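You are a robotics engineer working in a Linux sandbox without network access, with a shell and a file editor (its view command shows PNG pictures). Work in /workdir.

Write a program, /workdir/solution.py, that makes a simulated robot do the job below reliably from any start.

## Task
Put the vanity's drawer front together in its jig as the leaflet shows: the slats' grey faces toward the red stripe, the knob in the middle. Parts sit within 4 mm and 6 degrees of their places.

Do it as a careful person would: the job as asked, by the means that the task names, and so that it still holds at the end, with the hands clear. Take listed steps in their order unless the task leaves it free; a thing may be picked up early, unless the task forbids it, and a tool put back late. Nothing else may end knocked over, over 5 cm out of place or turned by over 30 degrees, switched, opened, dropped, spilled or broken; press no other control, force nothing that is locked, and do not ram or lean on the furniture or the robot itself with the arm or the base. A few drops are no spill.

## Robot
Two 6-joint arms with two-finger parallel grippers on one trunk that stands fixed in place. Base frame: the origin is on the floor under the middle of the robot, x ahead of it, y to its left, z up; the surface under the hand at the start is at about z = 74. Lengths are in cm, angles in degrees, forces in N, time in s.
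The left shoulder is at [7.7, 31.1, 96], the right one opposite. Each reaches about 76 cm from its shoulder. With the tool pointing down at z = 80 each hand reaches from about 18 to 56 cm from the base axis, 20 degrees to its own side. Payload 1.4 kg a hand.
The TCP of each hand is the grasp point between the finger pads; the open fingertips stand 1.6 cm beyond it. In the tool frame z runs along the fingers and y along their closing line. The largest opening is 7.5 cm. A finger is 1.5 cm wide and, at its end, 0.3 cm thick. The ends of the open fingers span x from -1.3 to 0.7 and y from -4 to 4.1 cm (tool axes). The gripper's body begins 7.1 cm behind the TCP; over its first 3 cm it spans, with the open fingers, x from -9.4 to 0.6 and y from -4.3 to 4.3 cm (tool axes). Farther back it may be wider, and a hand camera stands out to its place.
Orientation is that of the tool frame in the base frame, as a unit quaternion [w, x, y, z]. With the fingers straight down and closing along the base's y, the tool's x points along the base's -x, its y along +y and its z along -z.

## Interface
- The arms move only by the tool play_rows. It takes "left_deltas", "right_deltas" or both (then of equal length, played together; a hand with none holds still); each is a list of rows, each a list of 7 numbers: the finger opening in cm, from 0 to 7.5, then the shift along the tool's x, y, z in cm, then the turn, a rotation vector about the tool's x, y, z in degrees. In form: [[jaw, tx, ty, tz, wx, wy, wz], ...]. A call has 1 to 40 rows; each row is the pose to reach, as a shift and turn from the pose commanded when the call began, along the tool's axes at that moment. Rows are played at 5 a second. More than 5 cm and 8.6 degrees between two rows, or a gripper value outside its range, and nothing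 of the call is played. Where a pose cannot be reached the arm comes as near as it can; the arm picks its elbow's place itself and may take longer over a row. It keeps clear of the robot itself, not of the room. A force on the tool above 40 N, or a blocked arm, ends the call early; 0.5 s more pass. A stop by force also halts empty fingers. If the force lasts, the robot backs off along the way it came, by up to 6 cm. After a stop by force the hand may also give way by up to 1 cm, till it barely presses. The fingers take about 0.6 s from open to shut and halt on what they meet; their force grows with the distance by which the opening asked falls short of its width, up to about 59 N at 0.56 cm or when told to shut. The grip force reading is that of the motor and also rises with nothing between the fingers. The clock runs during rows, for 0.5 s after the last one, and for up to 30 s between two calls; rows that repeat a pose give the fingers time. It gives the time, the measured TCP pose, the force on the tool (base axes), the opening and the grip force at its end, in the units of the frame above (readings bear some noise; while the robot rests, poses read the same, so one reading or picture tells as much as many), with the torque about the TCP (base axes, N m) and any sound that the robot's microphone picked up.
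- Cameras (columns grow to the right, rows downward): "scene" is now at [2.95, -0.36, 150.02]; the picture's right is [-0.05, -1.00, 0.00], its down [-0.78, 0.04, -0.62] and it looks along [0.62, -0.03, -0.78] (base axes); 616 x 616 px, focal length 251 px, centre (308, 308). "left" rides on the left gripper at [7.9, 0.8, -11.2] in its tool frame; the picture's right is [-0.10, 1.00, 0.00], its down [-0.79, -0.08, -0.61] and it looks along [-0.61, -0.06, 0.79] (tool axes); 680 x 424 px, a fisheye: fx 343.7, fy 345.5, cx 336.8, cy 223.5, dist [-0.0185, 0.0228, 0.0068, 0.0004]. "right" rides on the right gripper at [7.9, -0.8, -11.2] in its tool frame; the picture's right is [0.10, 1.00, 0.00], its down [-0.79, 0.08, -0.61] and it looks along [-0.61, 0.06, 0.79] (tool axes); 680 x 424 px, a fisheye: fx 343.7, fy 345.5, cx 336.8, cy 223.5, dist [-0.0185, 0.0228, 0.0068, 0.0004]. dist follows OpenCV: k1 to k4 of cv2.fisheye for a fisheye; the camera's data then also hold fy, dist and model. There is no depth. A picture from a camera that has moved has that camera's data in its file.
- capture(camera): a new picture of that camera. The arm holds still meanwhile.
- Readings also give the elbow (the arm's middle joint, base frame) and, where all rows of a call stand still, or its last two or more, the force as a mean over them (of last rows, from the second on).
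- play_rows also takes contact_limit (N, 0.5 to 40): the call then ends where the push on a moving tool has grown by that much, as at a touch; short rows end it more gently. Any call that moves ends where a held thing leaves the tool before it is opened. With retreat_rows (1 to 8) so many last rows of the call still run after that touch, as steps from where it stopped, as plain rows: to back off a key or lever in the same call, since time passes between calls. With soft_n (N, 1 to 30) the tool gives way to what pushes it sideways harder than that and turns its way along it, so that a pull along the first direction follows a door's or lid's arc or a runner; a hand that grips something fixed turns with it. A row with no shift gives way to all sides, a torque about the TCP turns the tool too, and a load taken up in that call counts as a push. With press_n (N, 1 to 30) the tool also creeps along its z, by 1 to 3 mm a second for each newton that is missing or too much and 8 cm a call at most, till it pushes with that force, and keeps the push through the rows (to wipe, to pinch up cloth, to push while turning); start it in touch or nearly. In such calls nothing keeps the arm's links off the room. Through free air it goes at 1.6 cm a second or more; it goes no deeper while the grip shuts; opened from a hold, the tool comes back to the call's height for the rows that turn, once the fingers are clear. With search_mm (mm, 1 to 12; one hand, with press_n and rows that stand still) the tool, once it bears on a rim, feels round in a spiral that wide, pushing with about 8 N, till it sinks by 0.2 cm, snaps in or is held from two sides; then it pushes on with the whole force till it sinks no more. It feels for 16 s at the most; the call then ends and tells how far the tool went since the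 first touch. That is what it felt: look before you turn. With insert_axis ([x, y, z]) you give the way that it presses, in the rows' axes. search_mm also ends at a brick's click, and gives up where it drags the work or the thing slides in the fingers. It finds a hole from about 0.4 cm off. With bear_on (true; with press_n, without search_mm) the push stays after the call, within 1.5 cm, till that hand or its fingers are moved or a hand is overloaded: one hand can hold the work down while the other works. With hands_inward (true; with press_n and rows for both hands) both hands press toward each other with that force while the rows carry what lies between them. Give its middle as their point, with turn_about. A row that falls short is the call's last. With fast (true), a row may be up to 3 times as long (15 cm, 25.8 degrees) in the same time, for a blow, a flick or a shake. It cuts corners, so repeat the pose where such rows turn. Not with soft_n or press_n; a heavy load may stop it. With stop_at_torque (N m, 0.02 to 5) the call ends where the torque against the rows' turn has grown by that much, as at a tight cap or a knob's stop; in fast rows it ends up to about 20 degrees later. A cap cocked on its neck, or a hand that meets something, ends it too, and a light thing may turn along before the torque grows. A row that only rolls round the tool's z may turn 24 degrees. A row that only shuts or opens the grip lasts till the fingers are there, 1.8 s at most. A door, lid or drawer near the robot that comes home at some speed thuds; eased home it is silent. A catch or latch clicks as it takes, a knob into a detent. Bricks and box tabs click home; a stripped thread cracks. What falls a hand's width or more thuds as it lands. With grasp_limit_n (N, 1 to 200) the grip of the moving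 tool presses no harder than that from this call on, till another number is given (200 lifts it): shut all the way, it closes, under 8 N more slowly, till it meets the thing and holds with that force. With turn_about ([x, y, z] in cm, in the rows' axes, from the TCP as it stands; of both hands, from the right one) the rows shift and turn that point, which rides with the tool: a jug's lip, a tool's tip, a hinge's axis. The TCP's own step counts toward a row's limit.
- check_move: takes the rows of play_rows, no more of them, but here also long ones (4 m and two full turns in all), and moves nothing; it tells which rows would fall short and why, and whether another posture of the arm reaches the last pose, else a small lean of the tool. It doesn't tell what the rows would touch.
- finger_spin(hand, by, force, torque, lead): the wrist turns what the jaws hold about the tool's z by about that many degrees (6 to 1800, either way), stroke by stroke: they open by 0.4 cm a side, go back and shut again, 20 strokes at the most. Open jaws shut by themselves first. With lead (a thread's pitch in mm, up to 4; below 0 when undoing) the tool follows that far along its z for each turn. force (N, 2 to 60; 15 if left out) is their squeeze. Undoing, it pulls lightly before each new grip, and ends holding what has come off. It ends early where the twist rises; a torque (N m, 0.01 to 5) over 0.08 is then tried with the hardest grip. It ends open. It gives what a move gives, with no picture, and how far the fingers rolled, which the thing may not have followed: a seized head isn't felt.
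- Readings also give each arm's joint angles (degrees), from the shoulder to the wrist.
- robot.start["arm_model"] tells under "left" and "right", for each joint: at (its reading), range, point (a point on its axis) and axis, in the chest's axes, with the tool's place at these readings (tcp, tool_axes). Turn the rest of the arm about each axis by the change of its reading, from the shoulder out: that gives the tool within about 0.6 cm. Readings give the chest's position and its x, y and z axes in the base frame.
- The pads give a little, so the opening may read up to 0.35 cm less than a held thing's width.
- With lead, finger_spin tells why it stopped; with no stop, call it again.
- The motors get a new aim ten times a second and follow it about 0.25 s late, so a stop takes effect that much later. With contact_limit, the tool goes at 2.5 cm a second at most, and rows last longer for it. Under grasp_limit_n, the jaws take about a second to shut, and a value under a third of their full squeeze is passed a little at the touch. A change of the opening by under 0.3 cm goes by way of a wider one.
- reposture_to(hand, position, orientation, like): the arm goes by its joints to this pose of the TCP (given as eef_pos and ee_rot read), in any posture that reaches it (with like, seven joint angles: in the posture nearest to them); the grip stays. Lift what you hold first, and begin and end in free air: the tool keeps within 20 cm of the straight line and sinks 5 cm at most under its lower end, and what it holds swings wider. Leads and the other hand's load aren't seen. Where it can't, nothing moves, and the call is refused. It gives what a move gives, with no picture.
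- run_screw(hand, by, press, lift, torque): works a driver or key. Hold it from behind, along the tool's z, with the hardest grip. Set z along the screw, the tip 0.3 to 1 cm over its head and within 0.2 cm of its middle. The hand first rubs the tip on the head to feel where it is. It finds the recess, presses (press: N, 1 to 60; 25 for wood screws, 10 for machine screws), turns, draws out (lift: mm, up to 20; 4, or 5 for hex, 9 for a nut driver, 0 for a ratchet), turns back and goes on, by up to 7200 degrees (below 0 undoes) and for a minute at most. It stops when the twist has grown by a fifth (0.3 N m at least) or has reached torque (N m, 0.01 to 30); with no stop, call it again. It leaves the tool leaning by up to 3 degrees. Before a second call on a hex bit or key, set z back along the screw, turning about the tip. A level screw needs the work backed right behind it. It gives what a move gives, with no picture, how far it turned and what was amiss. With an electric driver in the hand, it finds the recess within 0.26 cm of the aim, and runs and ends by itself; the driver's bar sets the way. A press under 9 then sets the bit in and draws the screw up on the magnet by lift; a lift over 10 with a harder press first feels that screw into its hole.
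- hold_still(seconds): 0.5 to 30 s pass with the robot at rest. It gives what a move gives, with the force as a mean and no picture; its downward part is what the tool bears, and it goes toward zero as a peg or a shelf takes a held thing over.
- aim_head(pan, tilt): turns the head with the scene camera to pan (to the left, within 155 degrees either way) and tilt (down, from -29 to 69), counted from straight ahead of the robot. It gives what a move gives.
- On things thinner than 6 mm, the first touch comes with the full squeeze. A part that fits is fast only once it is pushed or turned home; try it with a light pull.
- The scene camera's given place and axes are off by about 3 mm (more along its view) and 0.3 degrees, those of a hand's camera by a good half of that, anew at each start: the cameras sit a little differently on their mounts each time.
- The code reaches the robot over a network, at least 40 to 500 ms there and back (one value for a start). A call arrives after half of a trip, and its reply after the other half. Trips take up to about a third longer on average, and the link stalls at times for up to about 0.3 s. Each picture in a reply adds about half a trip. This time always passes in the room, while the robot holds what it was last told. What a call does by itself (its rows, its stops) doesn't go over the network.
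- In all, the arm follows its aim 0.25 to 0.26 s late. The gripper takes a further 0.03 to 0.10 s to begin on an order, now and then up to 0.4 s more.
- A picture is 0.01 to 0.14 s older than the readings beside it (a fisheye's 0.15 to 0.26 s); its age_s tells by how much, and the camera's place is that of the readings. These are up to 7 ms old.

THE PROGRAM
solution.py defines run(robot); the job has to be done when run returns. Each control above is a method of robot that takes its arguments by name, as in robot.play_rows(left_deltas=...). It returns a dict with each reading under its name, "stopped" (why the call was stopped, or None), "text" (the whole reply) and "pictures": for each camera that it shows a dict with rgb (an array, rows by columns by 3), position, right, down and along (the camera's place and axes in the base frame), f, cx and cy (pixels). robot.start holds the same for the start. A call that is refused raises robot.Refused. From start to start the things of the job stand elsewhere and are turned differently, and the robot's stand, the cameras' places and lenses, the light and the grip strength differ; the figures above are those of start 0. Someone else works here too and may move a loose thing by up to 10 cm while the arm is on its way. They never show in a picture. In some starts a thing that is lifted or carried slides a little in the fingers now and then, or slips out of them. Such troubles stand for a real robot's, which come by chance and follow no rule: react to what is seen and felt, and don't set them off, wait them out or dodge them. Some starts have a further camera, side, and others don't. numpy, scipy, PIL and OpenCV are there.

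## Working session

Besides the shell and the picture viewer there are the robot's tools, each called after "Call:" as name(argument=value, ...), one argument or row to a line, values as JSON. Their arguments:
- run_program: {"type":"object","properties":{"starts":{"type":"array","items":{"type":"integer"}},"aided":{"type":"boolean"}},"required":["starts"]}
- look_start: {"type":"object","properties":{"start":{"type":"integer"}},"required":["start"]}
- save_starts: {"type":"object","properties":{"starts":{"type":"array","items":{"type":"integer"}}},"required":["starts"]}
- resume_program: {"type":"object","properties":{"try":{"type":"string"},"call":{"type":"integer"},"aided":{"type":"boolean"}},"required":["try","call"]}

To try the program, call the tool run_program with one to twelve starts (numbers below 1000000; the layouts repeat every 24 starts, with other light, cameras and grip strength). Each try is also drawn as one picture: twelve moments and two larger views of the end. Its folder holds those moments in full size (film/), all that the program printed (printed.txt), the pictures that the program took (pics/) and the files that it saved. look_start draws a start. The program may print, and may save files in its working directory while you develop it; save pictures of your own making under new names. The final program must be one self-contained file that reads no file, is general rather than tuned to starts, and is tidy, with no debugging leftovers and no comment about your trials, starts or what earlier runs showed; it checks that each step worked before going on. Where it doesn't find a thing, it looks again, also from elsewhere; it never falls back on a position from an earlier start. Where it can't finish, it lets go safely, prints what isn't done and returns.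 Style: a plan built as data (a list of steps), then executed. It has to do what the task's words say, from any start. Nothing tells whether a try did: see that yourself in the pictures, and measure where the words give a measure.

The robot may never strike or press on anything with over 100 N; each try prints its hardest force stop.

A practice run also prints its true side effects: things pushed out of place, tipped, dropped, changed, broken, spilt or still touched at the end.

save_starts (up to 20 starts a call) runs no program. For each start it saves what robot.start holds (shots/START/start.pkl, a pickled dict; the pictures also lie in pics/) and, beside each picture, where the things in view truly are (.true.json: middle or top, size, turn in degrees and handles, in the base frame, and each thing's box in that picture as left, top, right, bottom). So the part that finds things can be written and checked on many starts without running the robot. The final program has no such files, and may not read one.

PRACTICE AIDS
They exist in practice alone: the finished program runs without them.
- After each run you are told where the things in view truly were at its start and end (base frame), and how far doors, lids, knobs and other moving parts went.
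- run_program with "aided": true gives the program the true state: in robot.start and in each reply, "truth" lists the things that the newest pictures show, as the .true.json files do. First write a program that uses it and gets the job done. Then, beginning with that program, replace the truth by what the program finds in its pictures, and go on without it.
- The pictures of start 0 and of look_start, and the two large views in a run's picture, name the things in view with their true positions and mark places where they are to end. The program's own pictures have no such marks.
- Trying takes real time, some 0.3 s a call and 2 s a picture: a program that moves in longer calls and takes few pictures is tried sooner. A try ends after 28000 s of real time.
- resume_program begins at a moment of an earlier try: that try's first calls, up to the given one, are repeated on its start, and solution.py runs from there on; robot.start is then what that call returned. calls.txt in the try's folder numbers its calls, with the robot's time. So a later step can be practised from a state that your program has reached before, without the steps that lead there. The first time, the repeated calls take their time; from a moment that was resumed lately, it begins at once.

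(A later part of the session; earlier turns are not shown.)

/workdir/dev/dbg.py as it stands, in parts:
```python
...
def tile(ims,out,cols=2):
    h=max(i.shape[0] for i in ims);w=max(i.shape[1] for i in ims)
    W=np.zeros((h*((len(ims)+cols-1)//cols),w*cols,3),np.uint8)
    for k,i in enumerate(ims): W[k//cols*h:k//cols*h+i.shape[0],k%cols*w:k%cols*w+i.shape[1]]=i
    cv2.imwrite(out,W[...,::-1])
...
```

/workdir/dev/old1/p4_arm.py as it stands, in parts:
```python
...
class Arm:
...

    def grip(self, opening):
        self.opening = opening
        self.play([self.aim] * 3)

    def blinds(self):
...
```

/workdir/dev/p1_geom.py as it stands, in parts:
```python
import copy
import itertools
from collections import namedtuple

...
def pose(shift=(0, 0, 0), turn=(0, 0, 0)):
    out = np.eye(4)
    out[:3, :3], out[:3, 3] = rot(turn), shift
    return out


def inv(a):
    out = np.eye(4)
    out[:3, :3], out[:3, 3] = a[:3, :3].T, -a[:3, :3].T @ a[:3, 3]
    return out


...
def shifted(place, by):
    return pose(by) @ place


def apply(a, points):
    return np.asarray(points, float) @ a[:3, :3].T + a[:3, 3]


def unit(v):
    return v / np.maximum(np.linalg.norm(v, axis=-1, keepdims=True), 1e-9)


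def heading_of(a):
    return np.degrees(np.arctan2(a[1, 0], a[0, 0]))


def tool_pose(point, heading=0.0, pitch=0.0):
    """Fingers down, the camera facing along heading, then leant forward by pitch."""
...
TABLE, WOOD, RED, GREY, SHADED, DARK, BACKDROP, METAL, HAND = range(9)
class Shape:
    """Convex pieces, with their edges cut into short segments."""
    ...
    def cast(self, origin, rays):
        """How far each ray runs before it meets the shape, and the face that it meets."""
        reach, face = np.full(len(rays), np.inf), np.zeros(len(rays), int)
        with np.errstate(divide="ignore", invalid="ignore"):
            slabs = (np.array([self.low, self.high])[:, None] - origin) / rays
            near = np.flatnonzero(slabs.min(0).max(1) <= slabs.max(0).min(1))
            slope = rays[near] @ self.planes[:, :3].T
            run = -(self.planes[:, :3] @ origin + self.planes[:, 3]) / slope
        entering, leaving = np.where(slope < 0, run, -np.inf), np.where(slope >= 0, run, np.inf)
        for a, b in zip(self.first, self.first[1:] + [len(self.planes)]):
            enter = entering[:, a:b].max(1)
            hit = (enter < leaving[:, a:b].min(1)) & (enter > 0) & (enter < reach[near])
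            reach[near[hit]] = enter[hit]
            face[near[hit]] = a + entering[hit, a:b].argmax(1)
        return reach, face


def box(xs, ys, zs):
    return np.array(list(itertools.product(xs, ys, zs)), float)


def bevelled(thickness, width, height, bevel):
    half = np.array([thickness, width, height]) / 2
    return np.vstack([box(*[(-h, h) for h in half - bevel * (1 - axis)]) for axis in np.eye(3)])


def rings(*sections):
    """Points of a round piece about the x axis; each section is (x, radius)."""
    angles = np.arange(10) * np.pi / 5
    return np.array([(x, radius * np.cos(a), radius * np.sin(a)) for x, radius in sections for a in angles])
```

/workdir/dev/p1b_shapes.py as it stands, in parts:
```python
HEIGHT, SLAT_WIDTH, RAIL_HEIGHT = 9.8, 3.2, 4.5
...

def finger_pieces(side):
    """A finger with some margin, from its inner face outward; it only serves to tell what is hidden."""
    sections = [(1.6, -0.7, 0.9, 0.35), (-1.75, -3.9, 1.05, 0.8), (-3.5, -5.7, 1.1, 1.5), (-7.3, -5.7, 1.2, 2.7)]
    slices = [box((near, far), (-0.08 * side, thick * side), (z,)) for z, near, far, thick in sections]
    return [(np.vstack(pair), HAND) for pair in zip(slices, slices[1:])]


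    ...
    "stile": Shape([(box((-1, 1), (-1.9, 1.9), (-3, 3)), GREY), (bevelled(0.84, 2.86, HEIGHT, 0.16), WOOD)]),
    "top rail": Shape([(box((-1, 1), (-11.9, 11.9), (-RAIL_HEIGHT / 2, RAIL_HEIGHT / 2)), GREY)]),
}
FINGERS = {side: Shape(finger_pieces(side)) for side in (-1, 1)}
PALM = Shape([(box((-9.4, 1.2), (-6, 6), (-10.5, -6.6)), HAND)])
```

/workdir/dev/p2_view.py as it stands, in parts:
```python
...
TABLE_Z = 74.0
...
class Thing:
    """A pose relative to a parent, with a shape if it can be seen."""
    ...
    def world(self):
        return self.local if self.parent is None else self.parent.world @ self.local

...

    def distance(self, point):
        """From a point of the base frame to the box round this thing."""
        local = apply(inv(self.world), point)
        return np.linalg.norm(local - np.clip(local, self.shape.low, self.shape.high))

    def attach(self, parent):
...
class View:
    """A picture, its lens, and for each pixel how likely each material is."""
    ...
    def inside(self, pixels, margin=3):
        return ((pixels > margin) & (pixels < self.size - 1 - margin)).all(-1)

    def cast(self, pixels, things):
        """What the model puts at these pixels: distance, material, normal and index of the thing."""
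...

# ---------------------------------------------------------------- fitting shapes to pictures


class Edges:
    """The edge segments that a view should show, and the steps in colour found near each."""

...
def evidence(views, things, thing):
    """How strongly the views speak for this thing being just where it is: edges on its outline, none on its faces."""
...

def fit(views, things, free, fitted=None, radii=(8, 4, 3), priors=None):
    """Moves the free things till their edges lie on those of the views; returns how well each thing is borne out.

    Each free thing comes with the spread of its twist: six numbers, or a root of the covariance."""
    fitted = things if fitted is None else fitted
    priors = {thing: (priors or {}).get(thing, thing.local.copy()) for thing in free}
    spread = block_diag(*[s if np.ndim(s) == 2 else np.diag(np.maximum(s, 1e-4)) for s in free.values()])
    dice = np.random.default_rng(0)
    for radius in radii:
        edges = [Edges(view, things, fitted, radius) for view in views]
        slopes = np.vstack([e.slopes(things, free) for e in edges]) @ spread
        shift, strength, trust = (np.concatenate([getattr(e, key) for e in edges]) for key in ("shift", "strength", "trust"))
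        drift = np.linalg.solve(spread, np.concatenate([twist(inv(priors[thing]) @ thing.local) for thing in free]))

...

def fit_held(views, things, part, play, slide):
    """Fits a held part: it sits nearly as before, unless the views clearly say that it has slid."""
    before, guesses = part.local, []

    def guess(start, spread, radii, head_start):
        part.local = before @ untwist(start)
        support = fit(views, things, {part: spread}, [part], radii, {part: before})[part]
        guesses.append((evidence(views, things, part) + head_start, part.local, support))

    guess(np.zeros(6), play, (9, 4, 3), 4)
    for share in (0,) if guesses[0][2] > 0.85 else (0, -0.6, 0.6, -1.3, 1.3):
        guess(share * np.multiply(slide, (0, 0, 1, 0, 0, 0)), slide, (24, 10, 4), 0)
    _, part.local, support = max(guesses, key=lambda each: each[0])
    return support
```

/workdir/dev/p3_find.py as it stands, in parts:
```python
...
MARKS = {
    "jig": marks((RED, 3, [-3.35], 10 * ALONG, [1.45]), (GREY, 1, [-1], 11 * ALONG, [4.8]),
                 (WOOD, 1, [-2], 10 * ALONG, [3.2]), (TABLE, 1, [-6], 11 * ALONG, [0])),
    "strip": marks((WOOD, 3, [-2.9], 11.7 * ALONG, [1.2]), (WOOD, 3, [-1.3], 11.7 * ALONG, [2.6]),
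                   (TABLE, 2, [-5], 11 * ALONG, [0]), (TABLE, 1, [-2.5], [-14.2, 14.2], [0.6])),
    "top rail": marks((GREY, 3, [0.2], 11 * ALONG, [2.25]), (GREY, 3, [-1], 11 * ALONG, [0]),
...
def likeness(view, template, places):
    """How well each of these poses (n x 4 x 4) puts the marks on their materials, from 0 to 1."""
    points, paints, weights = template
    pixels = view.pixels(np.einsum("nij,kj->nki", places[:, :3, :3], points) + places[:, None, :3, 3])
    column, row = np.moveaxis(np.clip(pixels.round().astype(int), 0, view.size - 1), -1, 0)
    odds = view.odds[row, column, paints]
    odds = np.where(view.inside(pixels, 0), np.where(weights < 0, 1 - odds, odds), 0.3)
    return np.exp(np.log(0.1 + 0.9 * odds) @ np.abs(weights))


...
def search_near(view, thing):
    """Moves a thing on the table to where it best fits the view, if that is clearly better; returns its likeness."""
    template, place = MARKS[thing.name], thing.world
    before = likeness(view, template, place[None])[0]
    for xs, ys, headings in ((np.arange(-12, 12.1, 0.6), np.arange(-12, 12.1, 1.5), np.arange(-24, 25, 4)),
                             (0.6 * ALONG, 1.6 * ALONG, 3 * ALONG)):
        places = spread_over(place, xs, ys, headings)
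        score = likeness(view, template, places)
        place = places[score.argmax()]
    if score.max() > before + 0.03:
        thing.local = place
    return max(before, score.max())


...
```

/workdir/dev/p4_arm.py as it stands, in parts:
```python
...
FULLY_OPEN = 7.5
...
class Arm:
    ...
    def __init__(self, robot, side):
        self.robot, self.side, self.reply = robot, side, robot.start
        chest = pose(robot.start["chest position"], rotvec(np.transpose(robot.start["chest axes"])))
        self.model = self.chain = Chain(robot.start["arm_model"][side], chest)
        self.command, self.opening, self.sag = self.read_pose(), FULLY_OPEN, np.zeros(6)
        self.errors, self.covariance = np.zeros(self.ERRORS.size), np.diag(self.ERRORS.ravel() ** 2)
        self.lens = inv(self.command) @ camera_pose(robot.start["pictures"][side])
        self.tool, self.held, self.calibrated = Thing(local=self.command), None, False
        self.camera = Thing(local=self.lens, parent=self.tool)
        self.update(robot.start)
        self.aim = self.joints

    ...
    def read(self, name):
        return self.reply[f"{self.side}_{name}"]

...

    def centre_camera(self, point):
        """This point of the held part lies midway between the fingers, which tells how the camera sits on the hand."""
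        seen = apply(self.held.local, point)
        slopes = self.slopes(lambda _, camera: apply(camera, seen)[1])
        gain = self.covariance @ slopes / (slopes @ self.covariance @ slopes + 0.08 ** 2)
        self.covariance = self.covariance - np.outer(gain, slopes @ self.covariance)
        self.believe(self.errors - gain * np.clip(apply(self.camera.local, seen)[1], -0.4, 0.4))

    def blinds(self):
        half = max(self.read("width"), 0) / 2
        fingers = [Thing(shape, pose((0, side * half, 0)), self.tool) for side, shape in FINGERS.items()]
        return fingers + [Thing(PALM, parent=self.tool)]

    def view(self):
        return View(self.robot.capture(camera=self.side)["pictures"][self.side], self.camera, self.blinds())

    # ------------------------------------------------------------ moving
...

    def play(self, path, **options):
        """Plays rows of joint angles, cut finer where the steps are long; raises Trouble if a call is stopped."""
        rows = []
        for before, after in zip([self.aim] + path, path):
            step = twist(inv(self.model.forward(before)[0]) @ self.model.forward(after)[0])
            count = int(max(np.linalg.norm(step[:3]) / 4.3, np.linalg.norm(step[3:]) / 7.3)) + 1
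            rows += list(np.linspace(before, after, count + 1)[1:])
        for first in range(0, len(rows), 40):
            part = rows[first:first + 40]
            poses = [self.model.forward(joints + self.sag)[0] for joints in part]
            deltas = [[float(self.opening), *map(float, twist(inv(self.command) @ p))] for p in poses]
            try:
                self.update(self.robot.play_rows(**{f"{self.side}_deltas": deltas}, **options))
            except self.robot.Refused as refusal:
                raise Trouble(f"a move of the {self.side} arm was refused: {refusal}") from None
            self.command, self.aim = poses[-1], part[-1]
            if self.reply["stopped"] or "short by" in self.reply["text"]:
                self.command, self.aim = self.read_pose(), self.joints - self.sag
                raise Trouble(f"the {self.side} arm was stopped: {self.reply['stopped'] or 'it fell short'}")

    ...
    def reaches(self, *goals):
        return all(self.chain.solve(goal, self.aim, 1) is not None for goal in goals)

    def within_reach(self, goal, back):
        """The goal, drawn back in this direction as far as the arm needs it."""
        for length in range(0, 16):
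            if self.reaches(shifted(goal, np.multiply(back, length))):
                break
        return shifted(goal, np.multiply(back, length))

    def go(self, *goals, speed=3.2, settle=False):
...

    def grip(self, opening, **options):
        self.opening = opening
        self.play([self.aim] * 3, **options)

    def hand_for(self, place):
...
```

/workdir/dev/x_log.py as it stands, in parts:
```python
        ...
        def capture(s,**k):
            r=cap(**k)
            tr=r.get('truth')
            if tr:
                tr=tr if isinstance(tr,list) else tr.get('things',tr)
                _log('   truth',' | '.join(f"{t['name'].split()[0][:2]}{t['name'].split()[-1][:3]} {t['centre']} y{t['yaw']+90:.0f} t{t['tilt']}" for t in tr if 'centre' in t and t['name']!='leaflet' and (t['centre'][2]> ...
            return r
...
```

```bash
cd /workdir; cat dev/x_log.py dev/build.py dev/load.py dev/states.py dev/show.sh dev/scan.py dev/t_slide.py dev/mont.py; ls runs | tail -20; ls runs/014_start52 | head -50
```

```text
# ---- development hooks
import pickle, time, sys, traceback
np.set_printoptions(precision=2,suppress=True,linewidth=220)
_LOG=open('log.txt','w',buffering=1);_N=[0];_JOB=[None];_T0=time.time()
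def _log(*a): print(*a,file=_LOG)
def _overlay(view,things,fitted,scale=1.5,gain=1.3):
    im=cv2.resize(np.clip(view.rgb*gain,0,255).astype(np.uint8),None,fx=scale,fy=scale,interpolation=cv2.INTER_CUBIC)
    e=Edges(view,things,fitted or things,3)
    ok=((np.abs(e.shift)<1.6)&(e.strength>.1)).any(1)
    for m,n,o in zip(e.middle,e.normal,ok):
        t=np.array([-n[1],n[0]])*(2.0 if view.dist is not None else 1)
        a=((m-t+.5)*scale-.5)*16;b=((m+t+.5)*scale-.5)*16
        cv2.line(im,tuple(int(x) for x in a),tuple(int(x) for x in b),(0,255,255) if o else (255,0,255),1,cv2.LINE_AA,4)
    if view.dist is not None: im=im[::-1,::-1]
    return np.ascontiguousarray(im[...,::-1])
_fit=fit
def fit(views,things,free,fitted=None,radii=(8,4,3),priors=None):
    before={t:t.local.copy() for t in free}
    s=_fit(views,things,free,fitted,radii,priors)
    _N[0]+=1;job=_JOB[0]
    _log(f'  fit#{_N[0]} r{radii[0]}',' '.join(f'{t.name}:{v:.2f}' for t,v in s.items() if (fitted is None or t in fitted) and v))
    for t in free:
        extra=''
        if t.shape and job and job.jig and t is not job.jig and (t.parent is job.jig or t.parent in [a.camera for a in job.arms.values()]): extra=f' in jig {twist(job.in_jig(t))}'
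        elif t.shape: extra=f' at {twist(t.world)}'
        _log('     ',t.name or 'tool',twist(inv(before[t])@t.local),extra)
    for k,v in enumerate(views):
        if v.dist is not None: cv2.imwrite(f'fit_{_N[0]:03d}{"abc"[k]}.jpg',_overlay(v,things,fitted),[1,88])
    return s
_play=Arm.play
_CALLS=[0]
def _play2(self,path,**o):
    r=None;job=_JOB[0]
    try: _play(self,path,**o)
    except Trouble as t: r=t
    want=self.chain.forward(path[-1])[0]
    held=f' held {twist(job.in_jig(self.held))}' if self.held else ''
    _log(f' {self.side} {sys._getframe(1).f_code.co_name}<{sys._getframe(2).f_code.co_name} n{len(path)} t{self.reply["t"]} at {self.tool.world[:3,3]} err {self.tool.world[:3,3]-want[:3,3]} F{self.read("wrist_force")} w{self.read("width")}{held}',r or '')
    if r or 'short' in self.reply['text'] or 'sound' in self.reply['text']: _log('   TEXT',[l for l in self.reply['text'].splitlines() if not l.startswith(('left_','right_','chest','head','t:'))])
    if r: raise r
Arm.play=_play2
_view=Arm.view
_CAPS={'left':0,'right':0,'scene':0}
def _view2(self):
    _CAPS[self.side]+=1
    cap=self.robot.capture
    class R:
        def capture(s,**k):
            r=cap(**k)
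            tr=r.get('truth')
            if tr:
                tr=tr if isinstance(tr,list) else tr.get('things',tr)
                _log('   truth',' | '.join(f"{t['name'].split()[0][:2]}{t['name'].split()[-1][:3]} {t['centre']} y{t['yaw']+90:.0f} t{t['tilt']}" for t in tr if 'centre' in t and t['name']!='leaflet' and (t['centre'][2]>80.5 or t['tilt']>4)))
            return r
    robot,self.robot=self.robot,R()
    try: return _view(self)
    finally: self.robot=robot
Arm.view=_view2
def _wrap(name):
    f=getattr(Job,name)
    def g(self,*a,**k):
        _JOB[0]=self
        _log(f'== {name}',[x[:3] if isinstance(x,tuple) else x for x in a if isinstance(x,(str,tuple,float))],f'{time.time()-_T0:.0f}s')
        try: return f(self,*a,**k)
        except Trouble as t: _log('!! TROUBLE in',name,t);raise
    setattr(Job,name,g)
for _n in ('survey','calibrate','do','inspect','take','release','check','enter','seat','nudge','back_off','put_back','recover','mend','measure'):
    if hasattr(Job,_n): _wrap(_n)
_rough=roughness
def roughness(view,slat):
    r=_rough(view,slat);_log('   rough',round(float(r),3),round(slat.local[1,3],1));return r
_KEYS={id(v):k for k,v in {**SHAPES,**FINGERS,'palm':PALM}.items()}
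_vinit=View.__init__
def _vinit2(self,picture,*a):
    _vinit(self,picture,*a); self.pic=picture
View.__init__=_vinit2
def _dump(name,views,things,**more):
    d=dict(things=[(_KEYS[id(t.shape)],t.world) for t in things],**more,
      views=[dict(pic={**v.pic,'rgb':cv2.imencode('.png',np.asarray(v.pic['rgb']))[1]},cam=v.camera.world,blinds=[(_KEYS[id(t.shape)],t.world) for t in v.blinds]) for v in views])
    pickle.dump(d,open(f'state_{_N[0]:03d}_{name}.pkl','wb'))
_evid=evidence
def evidence(*a):
    r=_evid(*a);_log('      evidence',round(float(r),1));return r
_cov=covered
def covered(view,things,thing):
    r=_cov(view,things,thing);_log('      covered',thing.name,round(float(r),2));return r
_views=Job.views;_LAST=[None]
def _views2(self,arms):
    _LAST[0]=_views(self,arms);return _LAST[0]
Job.views=_views2
_watch=Job.watch_held
def _watch2(self,arm,*a):
    try: return _watch(self,arm,*a)
    finally:
        _log('      kept',arm.held.name,f' in jig {twist(self.in_jig(arm.held))}')
        if DUMP: _dump('watch',_LAST[0],self.things(),tool=arm.tool.world)
Job.watch_held=_watch2
DUMP=True
import glob,sys
parts=sorted(glob.glob('dev/p[0-9]*.py'))
extra=sys.argv[1:]
src=''.join(open(f).read() for f in parts+extra)
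open('solution.py','w').write(src)
compile(src,'solution.py','exec')
print(parts+extra,len(src.splitlines()))
import glob,pickle,json,time,sys
for f in sorted(glob.glob('/workdir/dev/p[0-9]*.py')): exec(compile(open(f).read(),f,'exec'))
exec(open('/workdir/dev/dbg.py').read().replace("'knob'","'knob slat'").replace("'rail'","'top rail'"))
ALL={**SHAPES,**FINGERS,'palm':PALM}
def load_state(f):
    d=pickle.load(open(f,'rb'))
    things=[Thing(ALL[k],P,name=k) for k,P in d['things']]
    views=[View({**v['pic'],'rgb':cv2.imdecode(v['pic']['rgb'],1)},Thing(local=v['cam']),[Thing(ALL[k],P) for k,P in v['blinds']]) for v in d['views']]
    return things,views,d
#!/bin/bash
# show.sh run step-regex [n]
awk -v pat="== do.*$2" '$0~/^== do/{f=($0~pat)} f' $1/log.txt | sed -e 's/drsti[^|]*|\?//g; s/plsla \[48[^|]*82.9[^|]*|\?//g; s/knsla \[46[^|]*82.9[^|]*|\?//g; s/stile:[0-9.]* //g; s/\( slat:[0-9.]*\)\{2,\}//; s/  */ /g' | grep -v -E '^ truth *$' | uniq | cut -c1-170 | head -${3:-60}
import sys,re,glob,numpy as np
for d in sorted(glob.glob(sys.argv[1])):
    L=open(d+'/log.txt').read().splitlines(); step='';out=[];fit='';ent={}
    for l in L:
        if l.startswith('== do'): step=re.search(r"\(\'(.*?)\', \'(.*?)\', (.*?)\)",l); step=f'{step[1]}{step[3]}'
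        m=re.match(r'  fit#(\d+) r(\d+) (.*)',l)
        if m:
            fit=m[1]
            if m[2]=='24' and 'jig' in m[3] and len(m[3].split())>1 and 'knob' not in step: out.append(f'{step} wide#{fit} {m[3].split()[-1]}')
        m=re.match(r'      ([a-z ]+) \[(.*?)\]\s+(in jig|at) ',l)
        if m and step:
            v=np.array(m[2].split(),float)
            lim=(0.25,1.8) if m[3]=='in jig' else (1.2,4.5)
            if (np.abs(v[:3]).max()>lim[0] or np.abs(v[3:]).max()>lim[1]) and ('knob' not in step or len(sys.argv)>2): out.append(f'{step} #{fit} {m[1]} {v}')
        if 'ease<enter' in l: ent[step]=ent.get(step,0)+1
        if 'TROUBLE' in l or 'TEXT' in l: out.append(step+' '+l[:150])
    print(d,{k:v for k,v in ent.items() if v>(2 if 'knob' in k else 1)})
    for o in out: print('   ',o)
exec(open('/workdir/dev/load.py').read()); exec(open('/workdir/dev/states.py').read())
files=sorted(glob.glob('runs/014*/state_*watch.pkl'))
rng=np.random.default_rng(int(sys.argv[1])); rng.shuffle(files)
res={}
for f in files[:int(sys.argv[2])]:
    things,views,d=load_state(f); part=things[-1]; true=part.local.copy(); g=GRIPS[part.name]
    for mode in('firm','slid'):
        T=d['tool']
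        a=rng.uniform(0,2*np.pi); r=rng.uniform(.4,1.5)
        sh=np.array([np.cos(a)*r*(.45 if 'rail' not in part.name else 1),0,np.sin(a)*r]) if 'knob' not in part.name else np.array([np.cos(a)*.3,0,np.sin(a)*r*.5])
        H=pose(T[:3,3],(0,0,heading_of(true)+g.heading))
        sl=H@pose(sh,(0,rng.uniform(-8,8),0))@inv(H)
        part.local=sl@true if mode=='slid' else true@untwist(rng.normal(size=6)*g.play*.6)
        t=time.time(); s=fit_held(views,things,part,g.play,g.slide); t=time.time()-t
        e=twist(inv(true)@part.local)
        foot=np.linalg.norm(apply(part.local,(0,0,-4.9))-apply(true,(0,0,-4.9)))
        ok=foot<.3 and np.abs(e[3:]).max()<2.5
        res.setdefault((part.name,mode),[]).append((ok,t))
        if not ok: print(f[5:],part.name,mode,f'{s:.2f}',e,f'{foot:.2f}')
for k,v in sorted(res.items()): print(k,len(v),np.mean(v,0))
import sys
from PIL import Image, ImageDraw
def mont(files,out,cols=2,scale=1.0,rot=True):
    ims=[]
    for f in files:
        im=Image.open(f).convert('RGB')
        if rot and im.size==(680,424): im=im.rotate(180)
        im=im.resize((int(im.width*scale),int(im.height*scale)),Image.LANCZOS)
        ImageDraw.Draw(im).text((3,3),f.split('/')[-1],fill=(255,255,0))
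        ims.append(im)
    w=max(i.width for i in ims);h=max(i.height for i in ims)
    W=Image.new('RGB',(w*cols,h*((len(ims)+cols-1)//cols)))
    for i,im in enumerate(ims): W.paste(im,((i%cols)*w,(i//cols)*h))
    W.save(out)
if __name__=='__main__':
    mont(sys.argv[4:],sys.argv[1],int(sys.argv[2]),float(sys.argv[3]))
013_start13
013_start24
013_start29
013_start30
013_start47
013_start49
013_start50
013_start51
014_start52
014_start53
014_start54
014_start55
014_start56
014_start57
014_start58
014_start59
014_start60
014_start61
014_start62
014_start63
calls.txt
film
film.png
fit_005a.jpg
fit_006a.jpg
fit_007a.jpg
fit_008a.jpg
fit_009a.jpg
fit_010a.jpg
fit_011a.jpg
fit_012a.jpg
fit_013a.jpg
fit_014a.jpg
fit_015a.jpg
fit_016a.jpg
fit_017a.jpg
fit_018a.jpg
fit_019a.jpg
fit_020a.jpg
fit_021a.jpg
fit_022a.jpg
fit_023a.jpg
fit_024a.jpg
fit_025a.jpg
fit_026a.jpg
fit_027a.jpg
fit_028a.jpg
fit_029a.jpg
fit_030a.jpg
fit_031a.jpg
fit_032a.jpg
fit_033a.jpg
fit_034a.jpg
fit_035a.jpg
fit_036a.jpg
fit_037a.jpg
fit_038a.jpg
fit_039a.jpg
fit_040a.jpg
fit_041a.jpg
fit_042a.jpg
fit_043a.jpg
fit_044a.jpg
fit_045a.jpg
fit_046a.jpg
fit_047a.jpg
fit_048a.jpg
fit_049a.jpg
fit_050a.jpg
fit_051a.jpg
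```

View /workdir/start0/pics/000_scene.png

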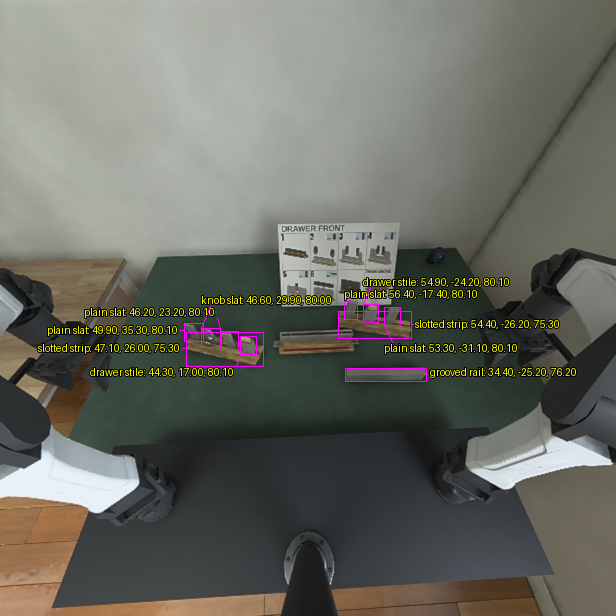

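```bash
cd /workdir; bash dev/show.sh runs/014_start56 "top rail" 60 | cut -c1-200; cat runs/014_start56/printed.txt; python3 - <<'E'
import pickle
L=pickle.load(open('dev/layouts.pkl','rb'))
print(type(L), len(L))
k=list(L)[0] if isinstance(L,dict) else 0
print(k, L[k])
E
cat dev/t_reach5.py; cat dev/dbg.py
```

```text
== do [('top rail', 'right', 0.0)] 446s
 left go<rise n17 t410.5 at [29.02 42.25 99.12] err [-0.04 0.18 0.15] F[0.1, -0.1, -0.2] w7.46 
== inspect [] 449s
 right go<rise n6 t412.4 at [ 27.8 -34.88 89.41] err [ 0.15 -0.06 0.16] F[-3.0, -0.3, -1.2] w7.5 
 fit#97 r9 jig:0.97 top rail:0.98
 tool [-0.15 0.08 -0.14 -0.2 -0.38 -0.06] 
 top rail [-0.07 -0.04 0. 0. -0. -0.12] at [ 32.58 -34.75 76.25 -0. -0. 1.15]
== back_off [] 454s
 right grip<back_off n3 t415.6 at [ 27.89 -34.78 89.51] err [ 0.13 -0.04 0.12] F[-0.7, -0.6, -0.6] w7.5 
 right ease<back_off n8 t417.8 at [ 27.96 -34.84 91.32] err [ 0.09 -0.04 0.01] F[0.6, 0.4, -0.2] w7.5 
== survey [] 457s
 right go<rise n5 t419.4 at [ 28.97 -42.08 98.85] err [-0.01 -0.07 -0.11] F[-0.8, 0.3, -0.5] w7.5 
 fit#98 r5 strip:0.94
 strip [-0.71 0.05 -0. -0. 0. 0.95] at [ 52.19 -38.73 74. -0. 0. 2.95]
 fit#99 r5 strip:0.96
 strip [-0.45 0.24 0. 0. 0. -2.52] at [59.94 16.47 74. 0. 0. 11.48]
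 fit#100 r5 top rail:0.96
 top rail [-0.37 -0.12 0. -0. 0. -0.75] at [ 32.65 -34.71 76.25 -0. 0. 1.25]
== inspect [] 461s
 right go<rise n6 t422.9 at [ 27.71 -34.96 89.33] err [ 0.08 -0.14 0.09] F[-0.4, 0.0, -0.2] w7.5 
 fit#101 r9 jig:0.97 top rail:0.98
 tool [-0. -0.04 0.06 0.08 0.03 0.05] 
 top rail [-0.02 -0.06 0. -0. -0. 0.07] at [ 32.63 -34.77 76.25 -0. -0. 1.32]
== back_off [] 466s
 right grip<back_off n3 t426.0 at [ 27.71 -35. 89.26] err [ 0.07 -0.14 0.08] F[-1.2, -0.3, 1.6] w7.5 
 right ease<back_off n8 t428.2 at [ 27.73 -35.04 91.31] err [ 0.02 -0.04 -0.02] F[0.7, 0.1, 0.3] w7.5 
== survey [] 469s
 right go<rise n5 t429.9 at [ 28.95 -42.06 99.02] err [-0.04 -0.07 0.01] F[1.8, -0.3, 0.6] w7.5 
 fit#102 r5 strip:0.95
 strip [-0.7 0.04 -0. -0. 0. 0.97] at [ 52.19 -38.73 74. -0. 0. 2.97]
 fit#103 r5 strip:0.97
 strip [-0.45 0.24 0. 0. 0. -2.54] at [59.94 16.47 74. 0. 0. 11.46]
 fit#104 r5 top rail:0.96
 top rail [-0.37 -0.12 0. -0. 0. -0.75] at [ 32.65 -34.7 76.25 -0. 0. 1.25]
== inspect [] 473s
 right go<rise n6 t433.3 at [ 27.72 -34.77 89.39] err [0.08 0.04 0.13] F[-1.5, 0.9, -0.5] w7.5 
 fit#105 r9 jig:0.98 top rail:0.98
 tool [ 0. -0. 0.05 0.08 0.05 -0.04] 
 top rail [-0.03 -0.09 0. 0. -0. 0.04] at [ 32.62 -34.79 76.25 -0. -0. 1.29]
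== back_off [] 482s
 right grip<back_off n3 t436.6 at [ 27.72 -34.73 89.33] err [0.07 0.07 0.12] F[-0.9, 0.2, 0.2] w7.5 
 right ease<back_off n8 t438.9 at [ 27.73 -34.77 91.36] err [ 0.01 -0.03 0.02] F[0.8, -0.2, 1.1] w7.5 
== survey [] 485s
 right go<rise n5 t440.5 at [ 29.05 -42.03 98.99] err [ 0.06 -0.03 -0.03] F[-1.2, 0.5, -1.1] w7.5 
 fit#106 r5 strip:0.95
 strip [-0.7 0.04 -0. -0. 0. 1. ] at [ 52.19 -38.74 74. -0. 0. 3. ]
 fit#107 r5 strip:0.96
 strip [-0.46 0.24 0. 0. 0. -2.47] at [59.93 16.46 74. 0. 0. 11.53]
 fit#108 r5 top rail:0.96
 top rail [-0.37 -0.12 0. -0. 0. -0.73] at [ 32.64 -34.71 76.25 -0. 0. 1.27]
== inspect [] 490s
 right go<rise n6 t445.5 at [ 27.74 -34.93 89.41] err [ 0.1 -0.11 0.15] F[0.0, -0.2, 1.0] w7.5 
 fit#109 r9 jig:0.97 top rail:0.98
 tool [-0.02 -0.02 0.01 0.04 0.04 0.14] 
 top rail [ 0.01 -0.08 0. -0. -0. 0.14] at [ 32.66 -34.79 76.25 -0. -0. 1.41]
== back_off [] 496s
 right grip<back_off n3 t449.0 at [ 27.75 -34.95 89.39] err [ 0.09 -0.11 0.14] F[-0.3, 0.8, -0.1] w7.5 
 right ease<back_off n8 t451.2 at [ 27.77 -34.98 91.27] err [ 0.02 -0.03 -0.06] F[-0.3, 0.7, 0.5] w7.5 
!! TROUBLE in do the right arm does not reach [ 18. -37. 91.]
 right go<rise n5 t452.8 at [ 28.98 -42.11 98.93] err [-0.01 -0.11 -0.08] F[0.1, 0.6, -0.7] w7.5 
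Trying again: the right arm does not reach [ 18. -37.  91.]
Trying again: the right arm does not reach [ 18. -37.  91.]
Trying again: the right arm does not reach [ 18. -37.  91.]
Stopped: the right arm does not reach [ 18. -37.  91.]. Not done: top rail
<class 'dict'> 24
0 {'jig': array([[ 9.99999905e-01,  4.35866397e-04,  9.79375179e-11,
         4.79300125e+01],
       [-4.35866397e-04,  9.99999905e-01,  1.75493143e-11,
        -5.26594693e+00],
       [-9.79298594e-11, -1.75920003e-11,  1.00000000e+00,
         7.40000000e+01],
       [ 0.00000000e+00,  0.00000000e+00,  0.00000000e+00,
         1.00000000e+00]]), 'truth': [('stile', array([[ 0.95630476,  0.2923717 ,  0.        , 44.3       ],
       [-0.2923717 ,  0.95630476,  0.        , 17.        ],
       [ 0.        ,  0.        ,  1.        , 80.1       ],
       [ 0.        ,  0.        ,  0.        ,  1.        ]])), ('slat', array([[ 0.95630476,  0.2923717 ,  0.        , 46.2       ],
       [-0.2923717 ,  0.95630476,  0.        , 23.2       ],
       [ 0.        ,  0.        ,  1.        , 80.1       ],
       [ 0.        ,  0.        ,  0.        ,  1.        ]])), ('slat', array([[ 0.95630476,  0.2923717 ,  0.        , 49.9       ],
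       [-0.2923717 ,  0.95630476,  0.        , 35.3       ],
       [ 0.        ,  0.        ,  1.        , 80.1       ],
       [ 0.        ,  0.        ,  0.        ,  1.        ]])), ('knob slat', array([[ 9.55722201e-01,  2.92371705e-01, -3.33745547e-02,
         4.79388267e+01],
       [-2.92193600e-01,  9.56304756e-01,  1.02036253e-02,
         2.94906796e+01],
       [ 3.48994967e-02,  0.00000000e+00,  9.99390827e-01,
         8.01000000e+01],
       [ 0.00000000e+00,  0.00000000e+00,  0.00000000e+00,
         1.00000000e+00]])), ('slat', array([[  0.97437006,   0.22495105,   0.        ,  56.4       ],
       [ -0.22495105,   0.97437006,   0.        , -17.4       ],
       [  0.        ,   0.        ,   1.        ,  80.1       ],
       [  0.        ,   0.        ,   0.        ,   1.        ]])), ('slat', array([[  0.97437006,   0.22495105,   0.        ,  53.3       ],
       [ -0.22495105,   0.97437006,   0.        , -31.1       ],
       [  0.        ,   0.        ,   1.        ,  80.1       ],
       [  0.        ,   0.        ,   0.        ,   1.        ]])), ('stile', array([[  0.97437006,   0.22495105,   0.        ,  54.9       ],
       [ -0.22495105,   0.97437006,   0.        , -24.2       ],
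       [  0.        ,   0.        ,   1.        ,  80.1       ],
       [  0.        ,   0.        ,   0.        ,   1.        ]])), ('top rail', array([[ 9.99847695e-01,  1.74524064e-02,  0.00000000e+00,
         3.44000000e+01],
       [-1.74524064e-02,  9.99847695e-01,  0.00000000e+00,
        -2.52000000e+01],
       [ 0.00000000e+00,  0.00000000e+00,  1.00000000e+00,
         7.62500000e+01],
       [ 0.00000000e+00,  0.00000000e+00,  0.00000000e+00,
         1.00000000e+00]])), ('strip', array([[ 0.95630476,  0.2923717 ,  0.        , 47.1       ],
       [-0.2923717 ,  0.95630476,  0.        , 26.        ],
       [ 0.        ,  0.        ,  1.        , 74.        ],
       [ 0.        ,  0.        ,  0.        ,  1.        ]])), ('strip', array([[  0.97437006,   0.22495105,   0.        ,  54.4       ],
       [ -0.22495105,   0.97437006,   0.        , -26.2       ],
       [  0.        ,   0.        ,   1.        ,  74.        ],
       [  0.        ,   0.        ,   0.        ,   1.        ]]))], 'model': {'left': {'at': [-34.26, 4.52, 0.0, 100.43, 75.2, 91.13, -34.18], 'range': [[-148.0, 173.0], [-88.0, 118.0], [0.0, 0.0], [2.0, 175.0], [-88.0, 88.0], [2.0, 178.0], [-118.0, 118.0]], 'point': [[6.0, 30.0, -4.09], [7.65, 31.12, 0.0], [7.65, 31.12, 0.0], [9.37, 32.3, 26.32], [30.22, 46.49, 25.79], [33.46, 48.71, 18.38], [30.15, 46.54, 14.86]], 'axis': [[0.0, 0.0, -1.0], [-0.5629, 0.8265, 0.0], [0.0, 0.0, 0.0], [-0.5629, 0.8265, 0.0], [-0.5629, 0.8265, 0.0], [0.8265, 0.5629, -0.0027], [0.0134, -0.0148, 0.9998]], 'slides': [False, False, False, False, False, False, False], 'tcp': [25.58, 46.72, 1.82], 'tool_axes': [[-0.9999, -0.0015, 0.0134], [-0.0013, 0.9999, 0.0148], [-0.0134, 0.0148, -0.9998]]}, 'right': {'at': [-32.28, 5.2, 0.0, 99.35, 74.95, 90.45, -32.19], 'range':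 [[-148.0, 173.0], [-88.0, 118.0], [0.0, 0.0], [2.0, 175.0], [-88.0, 88.0], [2.0, 178.0], [-118.0, 118.0]], 'point': [[6.0, -30.0, -4.09], [7.69, -31.07, 0.0], [7.69, -31.07, 0.0], [9.71, -32.34, 26.29], [31.04, -45.81, 25.94], [34.43, -47.96, 18.58], [31.1, -45.89, 15.02]], 'axis': [[0.0, 0.0, 1.0], [0.5341, 0.8454, 0.0], [0.0, 0.0, 0.0], [0.5341, 0.8454, 0.0], [0.5341, 0.8454, 0.0], [-0.8454, 0.5341, -0.0087], [0.0032, -0.0112, -0.9999]], 'slides': [False, False, False, False, False, False, False], 'tcp': [26.74, -46.03, 1.9], 'tool_axes': [[-1.0, 0.0016, -0.0032], [0.0016, 0.9999, -0.0112], [0.0032, -0.0112, -0.9999]]}}}
exec(open('/workdir/dev/load.py').read())
class R: pass
r=R(); r.start=pickle.load(open('shots/0/start.pkl','rb')); job=Job(r); J=pose((48,-5,74))
for step in PLAN:
    g=GRIPS[step.part]
    for side,s in SIDES.items():
        a=job.arms[side]; ok=[]
        for p in range(9,80,6):
            hold=tool_pose(g.point,-s*g.heading,p)
            ok.append(p if a.reaches(J@home_of(step)@hold,J@above(step)@hold,J@shifted(above(step),(-2.5,0,1.5))@hold) else '-')
        print(step.part,step.y,side,ok)
for side,s in SIDES.items(): print(side,job.arms[side].reaches(J@tool_pose((-11,16*s,25),-55*s,40)),job.arms[side].reaches(J@tool_pose((-12,6*s,20),-10*s,36)))
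print(job.arms['left'].model.low,job.arms['left'].model.high)
def overlay(view,things,scale=2,crop=None,fitted=None,gain=1.4,flip=True):
    im=cv2.resize(np.clip(view.rgb*gain,0,255).astype(np.uint8),None,fx=scale,fy=scale,interpolation=cv2.INTER_CUBIC)
    e=Edges(view,things,fitted or things,3)
    ok=((np.abs(e.shift)<1.6)&(e.strength>.1)).any(1)
    for m,n,o in zip(e.middle,e.normal,ok):
        t=np.array([-n[1],n[0]])*(2.0 if view.dist is not None else 1)
        a=((m-t+.5)*scale-.5)*16;b=((m+t+.5)*scale-.5)*16
        cv2.line(im,tuple(a.astype(int)),tuple(b.astype(int)),(0,255,255) if o else (255,0,255),1,cv2.LINE_AA,4)
    if crop: im=im[crop[1]*scale:crop[3]*scale,crop[0]*scale:crop[2]*scale]
    if flip and view.dist is not None: im=im[::-1,::-1]
    return np.ascontiguousarray(im)
def tile(ims,out,cols=2):
    h=max(i.shape[0] for i in ims);w=max(i.shape[1] for i in ims)
    W=np.zeros((h*((len(ims)+cols-1)//cols),w*cols,3),np.uint8)
    for k,i in enumerate(ims): W[k//cols*h:k//cols*h+i.shape[0],k%cols*w:k%cols*w+i.shape[1]]=i
    cv2.imwrite(out,W[...,::-1])
def from_truth(t):
    c=np.array(t['centre'],float);h=t['yaw']+90
    kind={'drawer stile':'stile','plain slat':'slat','knob slat':'knob','grooved rail':'rail','slotted strip':'strip'}.get(t['name'])
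    P=pose(c,(0,0,h))
    if kind=='knob': P=P@pose((1.4,0,0.1),(0,-t['tilt'],0))
    if kind=='strip': P=P@pose((0,0,-1.3))
    if kind=='rail': P[2,3]=76.25
    return kind,P
np.set_printoptions(precision=2,suppress=True,linewidth=200)
```

```bash
cd /workdir; mkdir -p dev/old2; cp dev/p[0-9]*.py dev/x_log.py dev/old2/
python3 - <<'E'
import re
def sub(path, old, new, count=1):
    s=open(path).read()
    assert s.count(old)>=1, (path, old)
    s=s.replace(old,new) if count==0 else s.replace(old,new,count)
    open(path,'w').write(s)

# ---- geometry
sub('dev/p1_geom.py','''        return reach, face

''','''        return reach, face

    def clearance(self, points):
        """About how far each point is from the shape; below 0 inside it."""
        return np.maximum.reduceat(points @ self.planes[:, :3].T + self.planes[:, 3], self.first, axis=1).min(1)

    def skin(self, count):
        """Up to so many points strewn evenly over the surface, and the face of each."""
        dice = np.random.default_rng(0)
        triangles = np.vstack([points[ConvexHull(points).simplices] for points in self.corners])
        areas = np.linalg.norm(np.cross(triangles[:, 1] - triangles[:, 0], triangles[:, 2] - triangles[:, 0]), axis=1)
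        chosen = np.searchsorted(np.cumsum(areas), (np.arange(count) + 0.5) / count * areas.sum())
        points = np.einsum("nk,nkd->nd", dice.dirichlet((1, 1, 1), count), triangles[chosen])
        points = points[self.clearance(points) > -1e-4]
        return points, np.abs(points @ self.planes[:, :3].T + self.planes[:, 3]).argmin(1)

''')
sub('dev/p1_geom.py','''def heading_of(a):
    return np.degrees(np.arctan2(a[1, 0], a[0, 0]))


''','')
sub('dev/p1_geom.py','import itertools\n','import functools\nimport itertools\n')
sub('dev/p1_geom.py','''def unit(v):''','''def apply_each(poses, points):
    return points @ poses[:, :3, :3].transpose(0, 2, 1) + poses[:, None, :3, 3]


def unit(v):''')
sub('dev/p1b_shapes.py','''def finger_pieces(side):
    """A finger with some margin, from its inner face outward; it only serves to tell what is hidden."""
    sections = [(1.6, -0.7, 0.9, 0.35), (-1.75, -3.9, 1.05, 0.8), (-3.5, -5.7, 1.1, 1.5), (-7.3, -5.7, 1.2, 2.7)]
    slices = [box((near, far), (-0.08 * side, thick * side), (z,)) for z, near, far, thick in sections]
    return [(np.vstack(pair), HAND) for pair in zip(slices, slices[1:])]
''','''@functools.lru_cache(None)
def hand_shape(opening):
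    """The gripper's body, its camera and its fingers, all with some margin, in the tool's axes."""
    pieces = [box((-9.4, 1.2), (-5.5, 5.5), (-19, -6.8)), box((6, 11), (-2.8, 2.8), (-14.7, -9.6))]
    sections = [(1.6, -0.7, 0.9, 0.35), (-1.75, -3.9, 1.05, 0.8), (-3.5, -5.7, 1.1, 1.5), (-7.3, -5.7, 1.2, 2.7)]
    for side in (-1, 1):
        slices = [box((near, far), side * (opening / 2 + np.array([-0.08, thick])), (z,)) for z, near, far, thick in sections]
        pieces += [np.vstack(pair) for pair in zip(slices, slices[1:])]
    return Shape([(points, HAND) for points in pieces])


@functools.lru_cache(None)
def hand_points(opening):
    return np.vstack([hand_shape(opening).points, hand_shape(opening).skin(1500)[0]])
''')
sub('dev/p1b_shapes.py','''FINGERS = {side: Shape(finger_pieces(side)) for side in (-1, 1)}
PALM = Shape([(box((-9.4, 1.2), (-6, 6), (-10.5, -6.6)), HAND)])
''','')
sub('dev/p1b_shapes.py','''(-RAIL_HEIGHT / 2, RAIL_HEIGHT / 2)), GREY)]),''','''(-RAIL_HEIGHT / 2, RAIL_HEIGHT / 2)), GREY),
                       (box((-0.42, 0.42), (-11.46, 11.46), (-RAIL_HEIGHT / 2 - 0.02, 0)), DARK)]),''')

# ---- pictures
s=open('dev/p2_view.py').read()
s=s[:s.index('def fit_held')]+'''def best_fit(views, things, thing, guesses, prior=None):
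    """Fits a thing from each guess and keeps what the views speak for most; returns how well that is borne out.

    A guess is a pose to begin at, its spread, the radii of the search and a head start in evidence."""
    results = []
    for start, spread, radii, head_start in guesses:
        thing.local = start
        support = fit(views, things, {thing: spread}, [thing], radii, {thing: start if prior is None else prior})[thing]
        results.append((evidence(views, things, thing) + head_start, thing.local, support))
    _, thing.local, support = max(results, key=lambda result: result[0])
    return support
'''
open('dev/p2_view.py','w').write(s)
sub('dev/p2_view.py','''    def distance(self, point):
        """From a point of the base frame to the box round this thing."""
        local = apply(inv(self.world), point)
        return np.linalg.norm(local - np.clip(local, self.shape.low, self.shape.high))
''','''    def clearance(self, points):
        return self.shape.clearance(apply(inv(self.world), points)).min()

    def fixed(self):
        """A copy that stays where this thing is now."""
        return Thing(self.shape, self.world)
''')
sub('dev/p2_view.py','''# ---------------------------------------------------------------- fitting shapes to pictures

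''','''# ---------------------------------------------------------------- fitting shapes to pictures

NARROW, WIDE = (9, 4, 3), (24, 10, 4)  # how many pixels away edges are sought, round by round

''')
sub('dev/p2_view.py','fitted=None, radii=(8, 4, 3), priors=None):','fitted, radii, priors=None):')
sub('dev/p2_view.py','''    fitted = things if fitted is None else fitted
''','')

# ---- finding
sub('dev/p3_find.py','''view.pixels(np.einsum("nij,kj->nki", places[:, :3, :3], points) + places[:, None, :3, 3])''','view.pixels(apply_each(places, points))')
sub('dev/p3_find.py','''    """Moves a thing on the table to where it best fits the view, if that is clearly better; returns its likeness."""
    template, place = MARKS[thing.name], thing.world
    before = likeness(view, template, place[None])[0]
''','''    """The likeliest place for a thing on the table that may have been moved a little."""
    place = thing.world
''')
sub('dev/p3_find.py','''        score = likeness(view, template, places)
        place = places[score.argmax()]
    if score.max() > before + 0.03:
        thing.local = place
    return max(before, score.max())
''','''        place = places[likeness(view, MARKS[thing.name], places).argmax()]
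    return place
''')
s=open('dev/p3_find.py').read()
s+='''

def gain_maps(view, things):
    """For every second pixel: how far the known things are, and how much better than they each material explains it."""
    odds = view.odds[::2, ::2]
    rows, columns = np.indices(odds.shape[:2])
    reach, paint, _, _ = view.cast(2 * np.c_[columns.ravel(), rows.ravel()], things)
    paint = paint.reshape(rows.shape)
    explained = odds[rows, columns, np.where(paint == GREY, SHADED, np.minimum(paint, BACKDROP))]
    explained = cv2.dilate(explained, np.ones((2, 2)))
    return reach.reshape(rows.shape), np.log((0.1 + odds) / (0.1 + explained[..., None])) * (paint < METAL)[..., None]


def search_fallen(views, things, shape, spot, radius, apart):
    """Poses near a spot in which a shape may lie, flat or propped: the likeliest first, and so far apart."""
    dice, maps = np.random.default_rng(0), [gain_maps(view, things) for view in views]
    points, faces = shape.skin(160)
    points, faces = points[shape.paints[faces] < METAL], faces[shape.paints[faces] < METAL]
    paints = np.where(shape.paints[faces] == SHADED, GREY, shape.paints[faces])

    def lay(spots, turns):
        """Poses from rotations and from spots: x, y and the height of the lowest point over the table."""
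        places = np.tile(np.eye(4), (len(spots), 1, 1))
        places[:, :3, :3], places[:, :2, 3] = turns.as_matrix(), spots[:, :2]
        places[:, 2, 3] = TABLE_Z + spots[:, 2] - (places[:, 2, :3] @ shape.points.T).min(1)
        return places

    def merit(spots, turns):
        places, away = lay(spots, turns), np.linalg.norm(spots[:, :2] - spot[:2], axis=1) / radius
        where, normals = apply_each(places, points), shape.planes[faces, :3] @ places[:, :3, :3].transpose(0, 2, 1)
        total = -0.3 * spots[:, 2] - 8 * away ** 2 - 1e3 * (away > 1) - 1e3 * (np.abs(spots[:, 0] - 47) > 25)
        for view, (reach, gain) in zip(views, maps):
            pixels, sight = view.pixels(where), view.camera.world[:3, 3] - where
            column, row = np.moveaxis(np.clip(pixels / 2 + 0.5, 0, view.size // 2 - 1).astype(int), -1, 0)
            shown = view.inside(pixels, 0) & (np.linalg.norm(sight, axis=-1) < reach[row, column])
            total += (gain[row, column, paints] * shown * np.maximum((unit(sight) * normals).sum(-1), 0)).sum(1)
        return total

    def jolts(count, spread):
        return dice.standard_normal((count, 3)) * spread * (dice.random((count, 1)) < 0.6)

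    count, kept, brood = 30000, 120, 10
    spots = np.c_[spot[:2] + dice.uniform(-radius, radius, (count, 2)), np.maximum(jolts(count, 3)[:, 0], 0)]
    turns = (Rotation.from_rotvec(dice.uniform(-np.pi, np.pi, (count, 1)) * (0, 0, 1)) * Rotation.from_rotvec(jolts(count, 0.3))
             * Rotation.create_group("O")[dice.integers(24, size=count)])
    score = np.concatenate([merit(spots[i:i + 2000], turns[i:i + 2000]) for i in range(0, count, 2000)])
    best = np.argsort(-score)[:kept]
    for spread in np.geomspace(1.2, 0.15, 30):
        parents = np.repeat(best, brood)
        stir = spread * (np.arange(len(parents)) % brood > 0)[:, None]
        spots = np.maximum(spots[parents] + jolts(len(parents), stir), (-np.inf, -np.inf, 0))
        turns = Rotation.from_rotvec(jolts(len(parents), 0.2 * stir)) * turns[parents]
        score = merit(spots, turns)
        best = score.reshape(kept, brood).argmax(1) + brood * np.arange(kept)
    found = []
    for place in lay(spots, turns)[best[np.argsort(-score[best])]]:
        if all(np.linalg.norm((place - other)[:3, 3]) > apart for other in found):
            found.append(place)
    return found
'''
open('dev/p3_find.py','w').write(s)

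# ---- arms
sub('dev/p4_arm.py','''        self.tool, self.held, self.calibrated = Thing(local=self.command), None, False
''','''        self.tool, self.held, self.hold, self.calibrated = Thing(local=self.command), None, None, False
''')
sub('dev/p4_arm.py','''    def centre_camera(self, point):
        """This point of the held part lies midway between the fingers, which tells how the camera sits on the hand."""
        seen = apply(self.held.local, point)
''','''    def centre_camera(self):
        """The held part lies midway between the fingers, which tells how the camera sits on the hand."""
        seen = (self.held.local @ self.hold.hand)[:3, 3]
''')
sub('dev/p4_arm.py','''    def blinds(self):
        half = max(self.read("width"), 0) / 2
        fingers = [Thing(shape, pose((0, side * half, 0)), self.tool) for side, shape in FINGERS.items()]
        return fingers + [Thing(PALM, parent=self.tool)]

    def view(self):
        return View(self.robot.capture(camera=self.side)["pictures"][self.side], self.camera, self.blinds())
''','''    def hand(self):
        return Thing(hand_shape(round(max(self.read("width"), 0), 1)), parent=self.tool)
''')
sub('dev/p4_arm.py','''    def within_reach(self, goal, back):
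        """The goal, drawn back in this direction as far as the arm needs it."""
        for length in range(0, 16):
            if self.reaches(shifted(goal, np.multiply(back, length))):
                break
        return shifted(goal, np.multiply(back, length))
''','''    def within_reach(self, goal, back=(-1, 0, 0)):
        """The goal, drawn back in this direction or leant forward as far as the arm needs it."""
        for length, lean in sorted(itertools.product(range(16), range(0, 41, 5)), key=lambda pair: pair[0] + pair[1] / 2):
            eased = pose(goal[:3, 3] + np.multiply(back, length), (0, -lean, 0)) @ shifted(goal, -goal[:3, 3])
            if self.reaches(eased):
                return eased
        return goal
''')
sub('dev/p4_arm.py','''    def grip(self, opening, **options):
        self.opening = opening
        self.play([self.aim] * 3, **options)
''','''    def grip(self, opening):
        self.opening = min(opening, FULLY_OPEN)
        self.play([self.aim] * 3)
''')
sub('dev/p4_arm.py','def play(self, path, **options):','def play(self, path):')
sub('dev/p4_arm.py','''**{f"{self.side}_deltas": deltas}, **options))''','''**{f"{self.side}_deltas": deltas}))''')
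E
grep -n "def rise" -A12 dev/p5_job.py | head -30
```

```text
50:    def rise(self, arm, goal, **options):
51-        """Goes to a goal over everything that stands on the table."""
52-        hang = 2.0
53-        if arm.held:
54-            hang = arm.tool.world[2, 3] - apply(arm.held.world, arm.held.shape.points)[:, 2].min()
55-        over = [arm.within_reach(shifted(p, UP * (CARRY_Z + hang - p[2, 3])), (-1, 0, 0))
56-                for p in (arm.aimed(), goal) if p[2, 3] < CARRY_Z + hang - 0.5]
57-        arm.go(*over, goal, **options)
58-
59-    def survey(self):
60-        """Finds the jig, the strips and the top rail with the head's camera."""
61-        for arm in self.arms.values():
62-            self.rest(arm)
```

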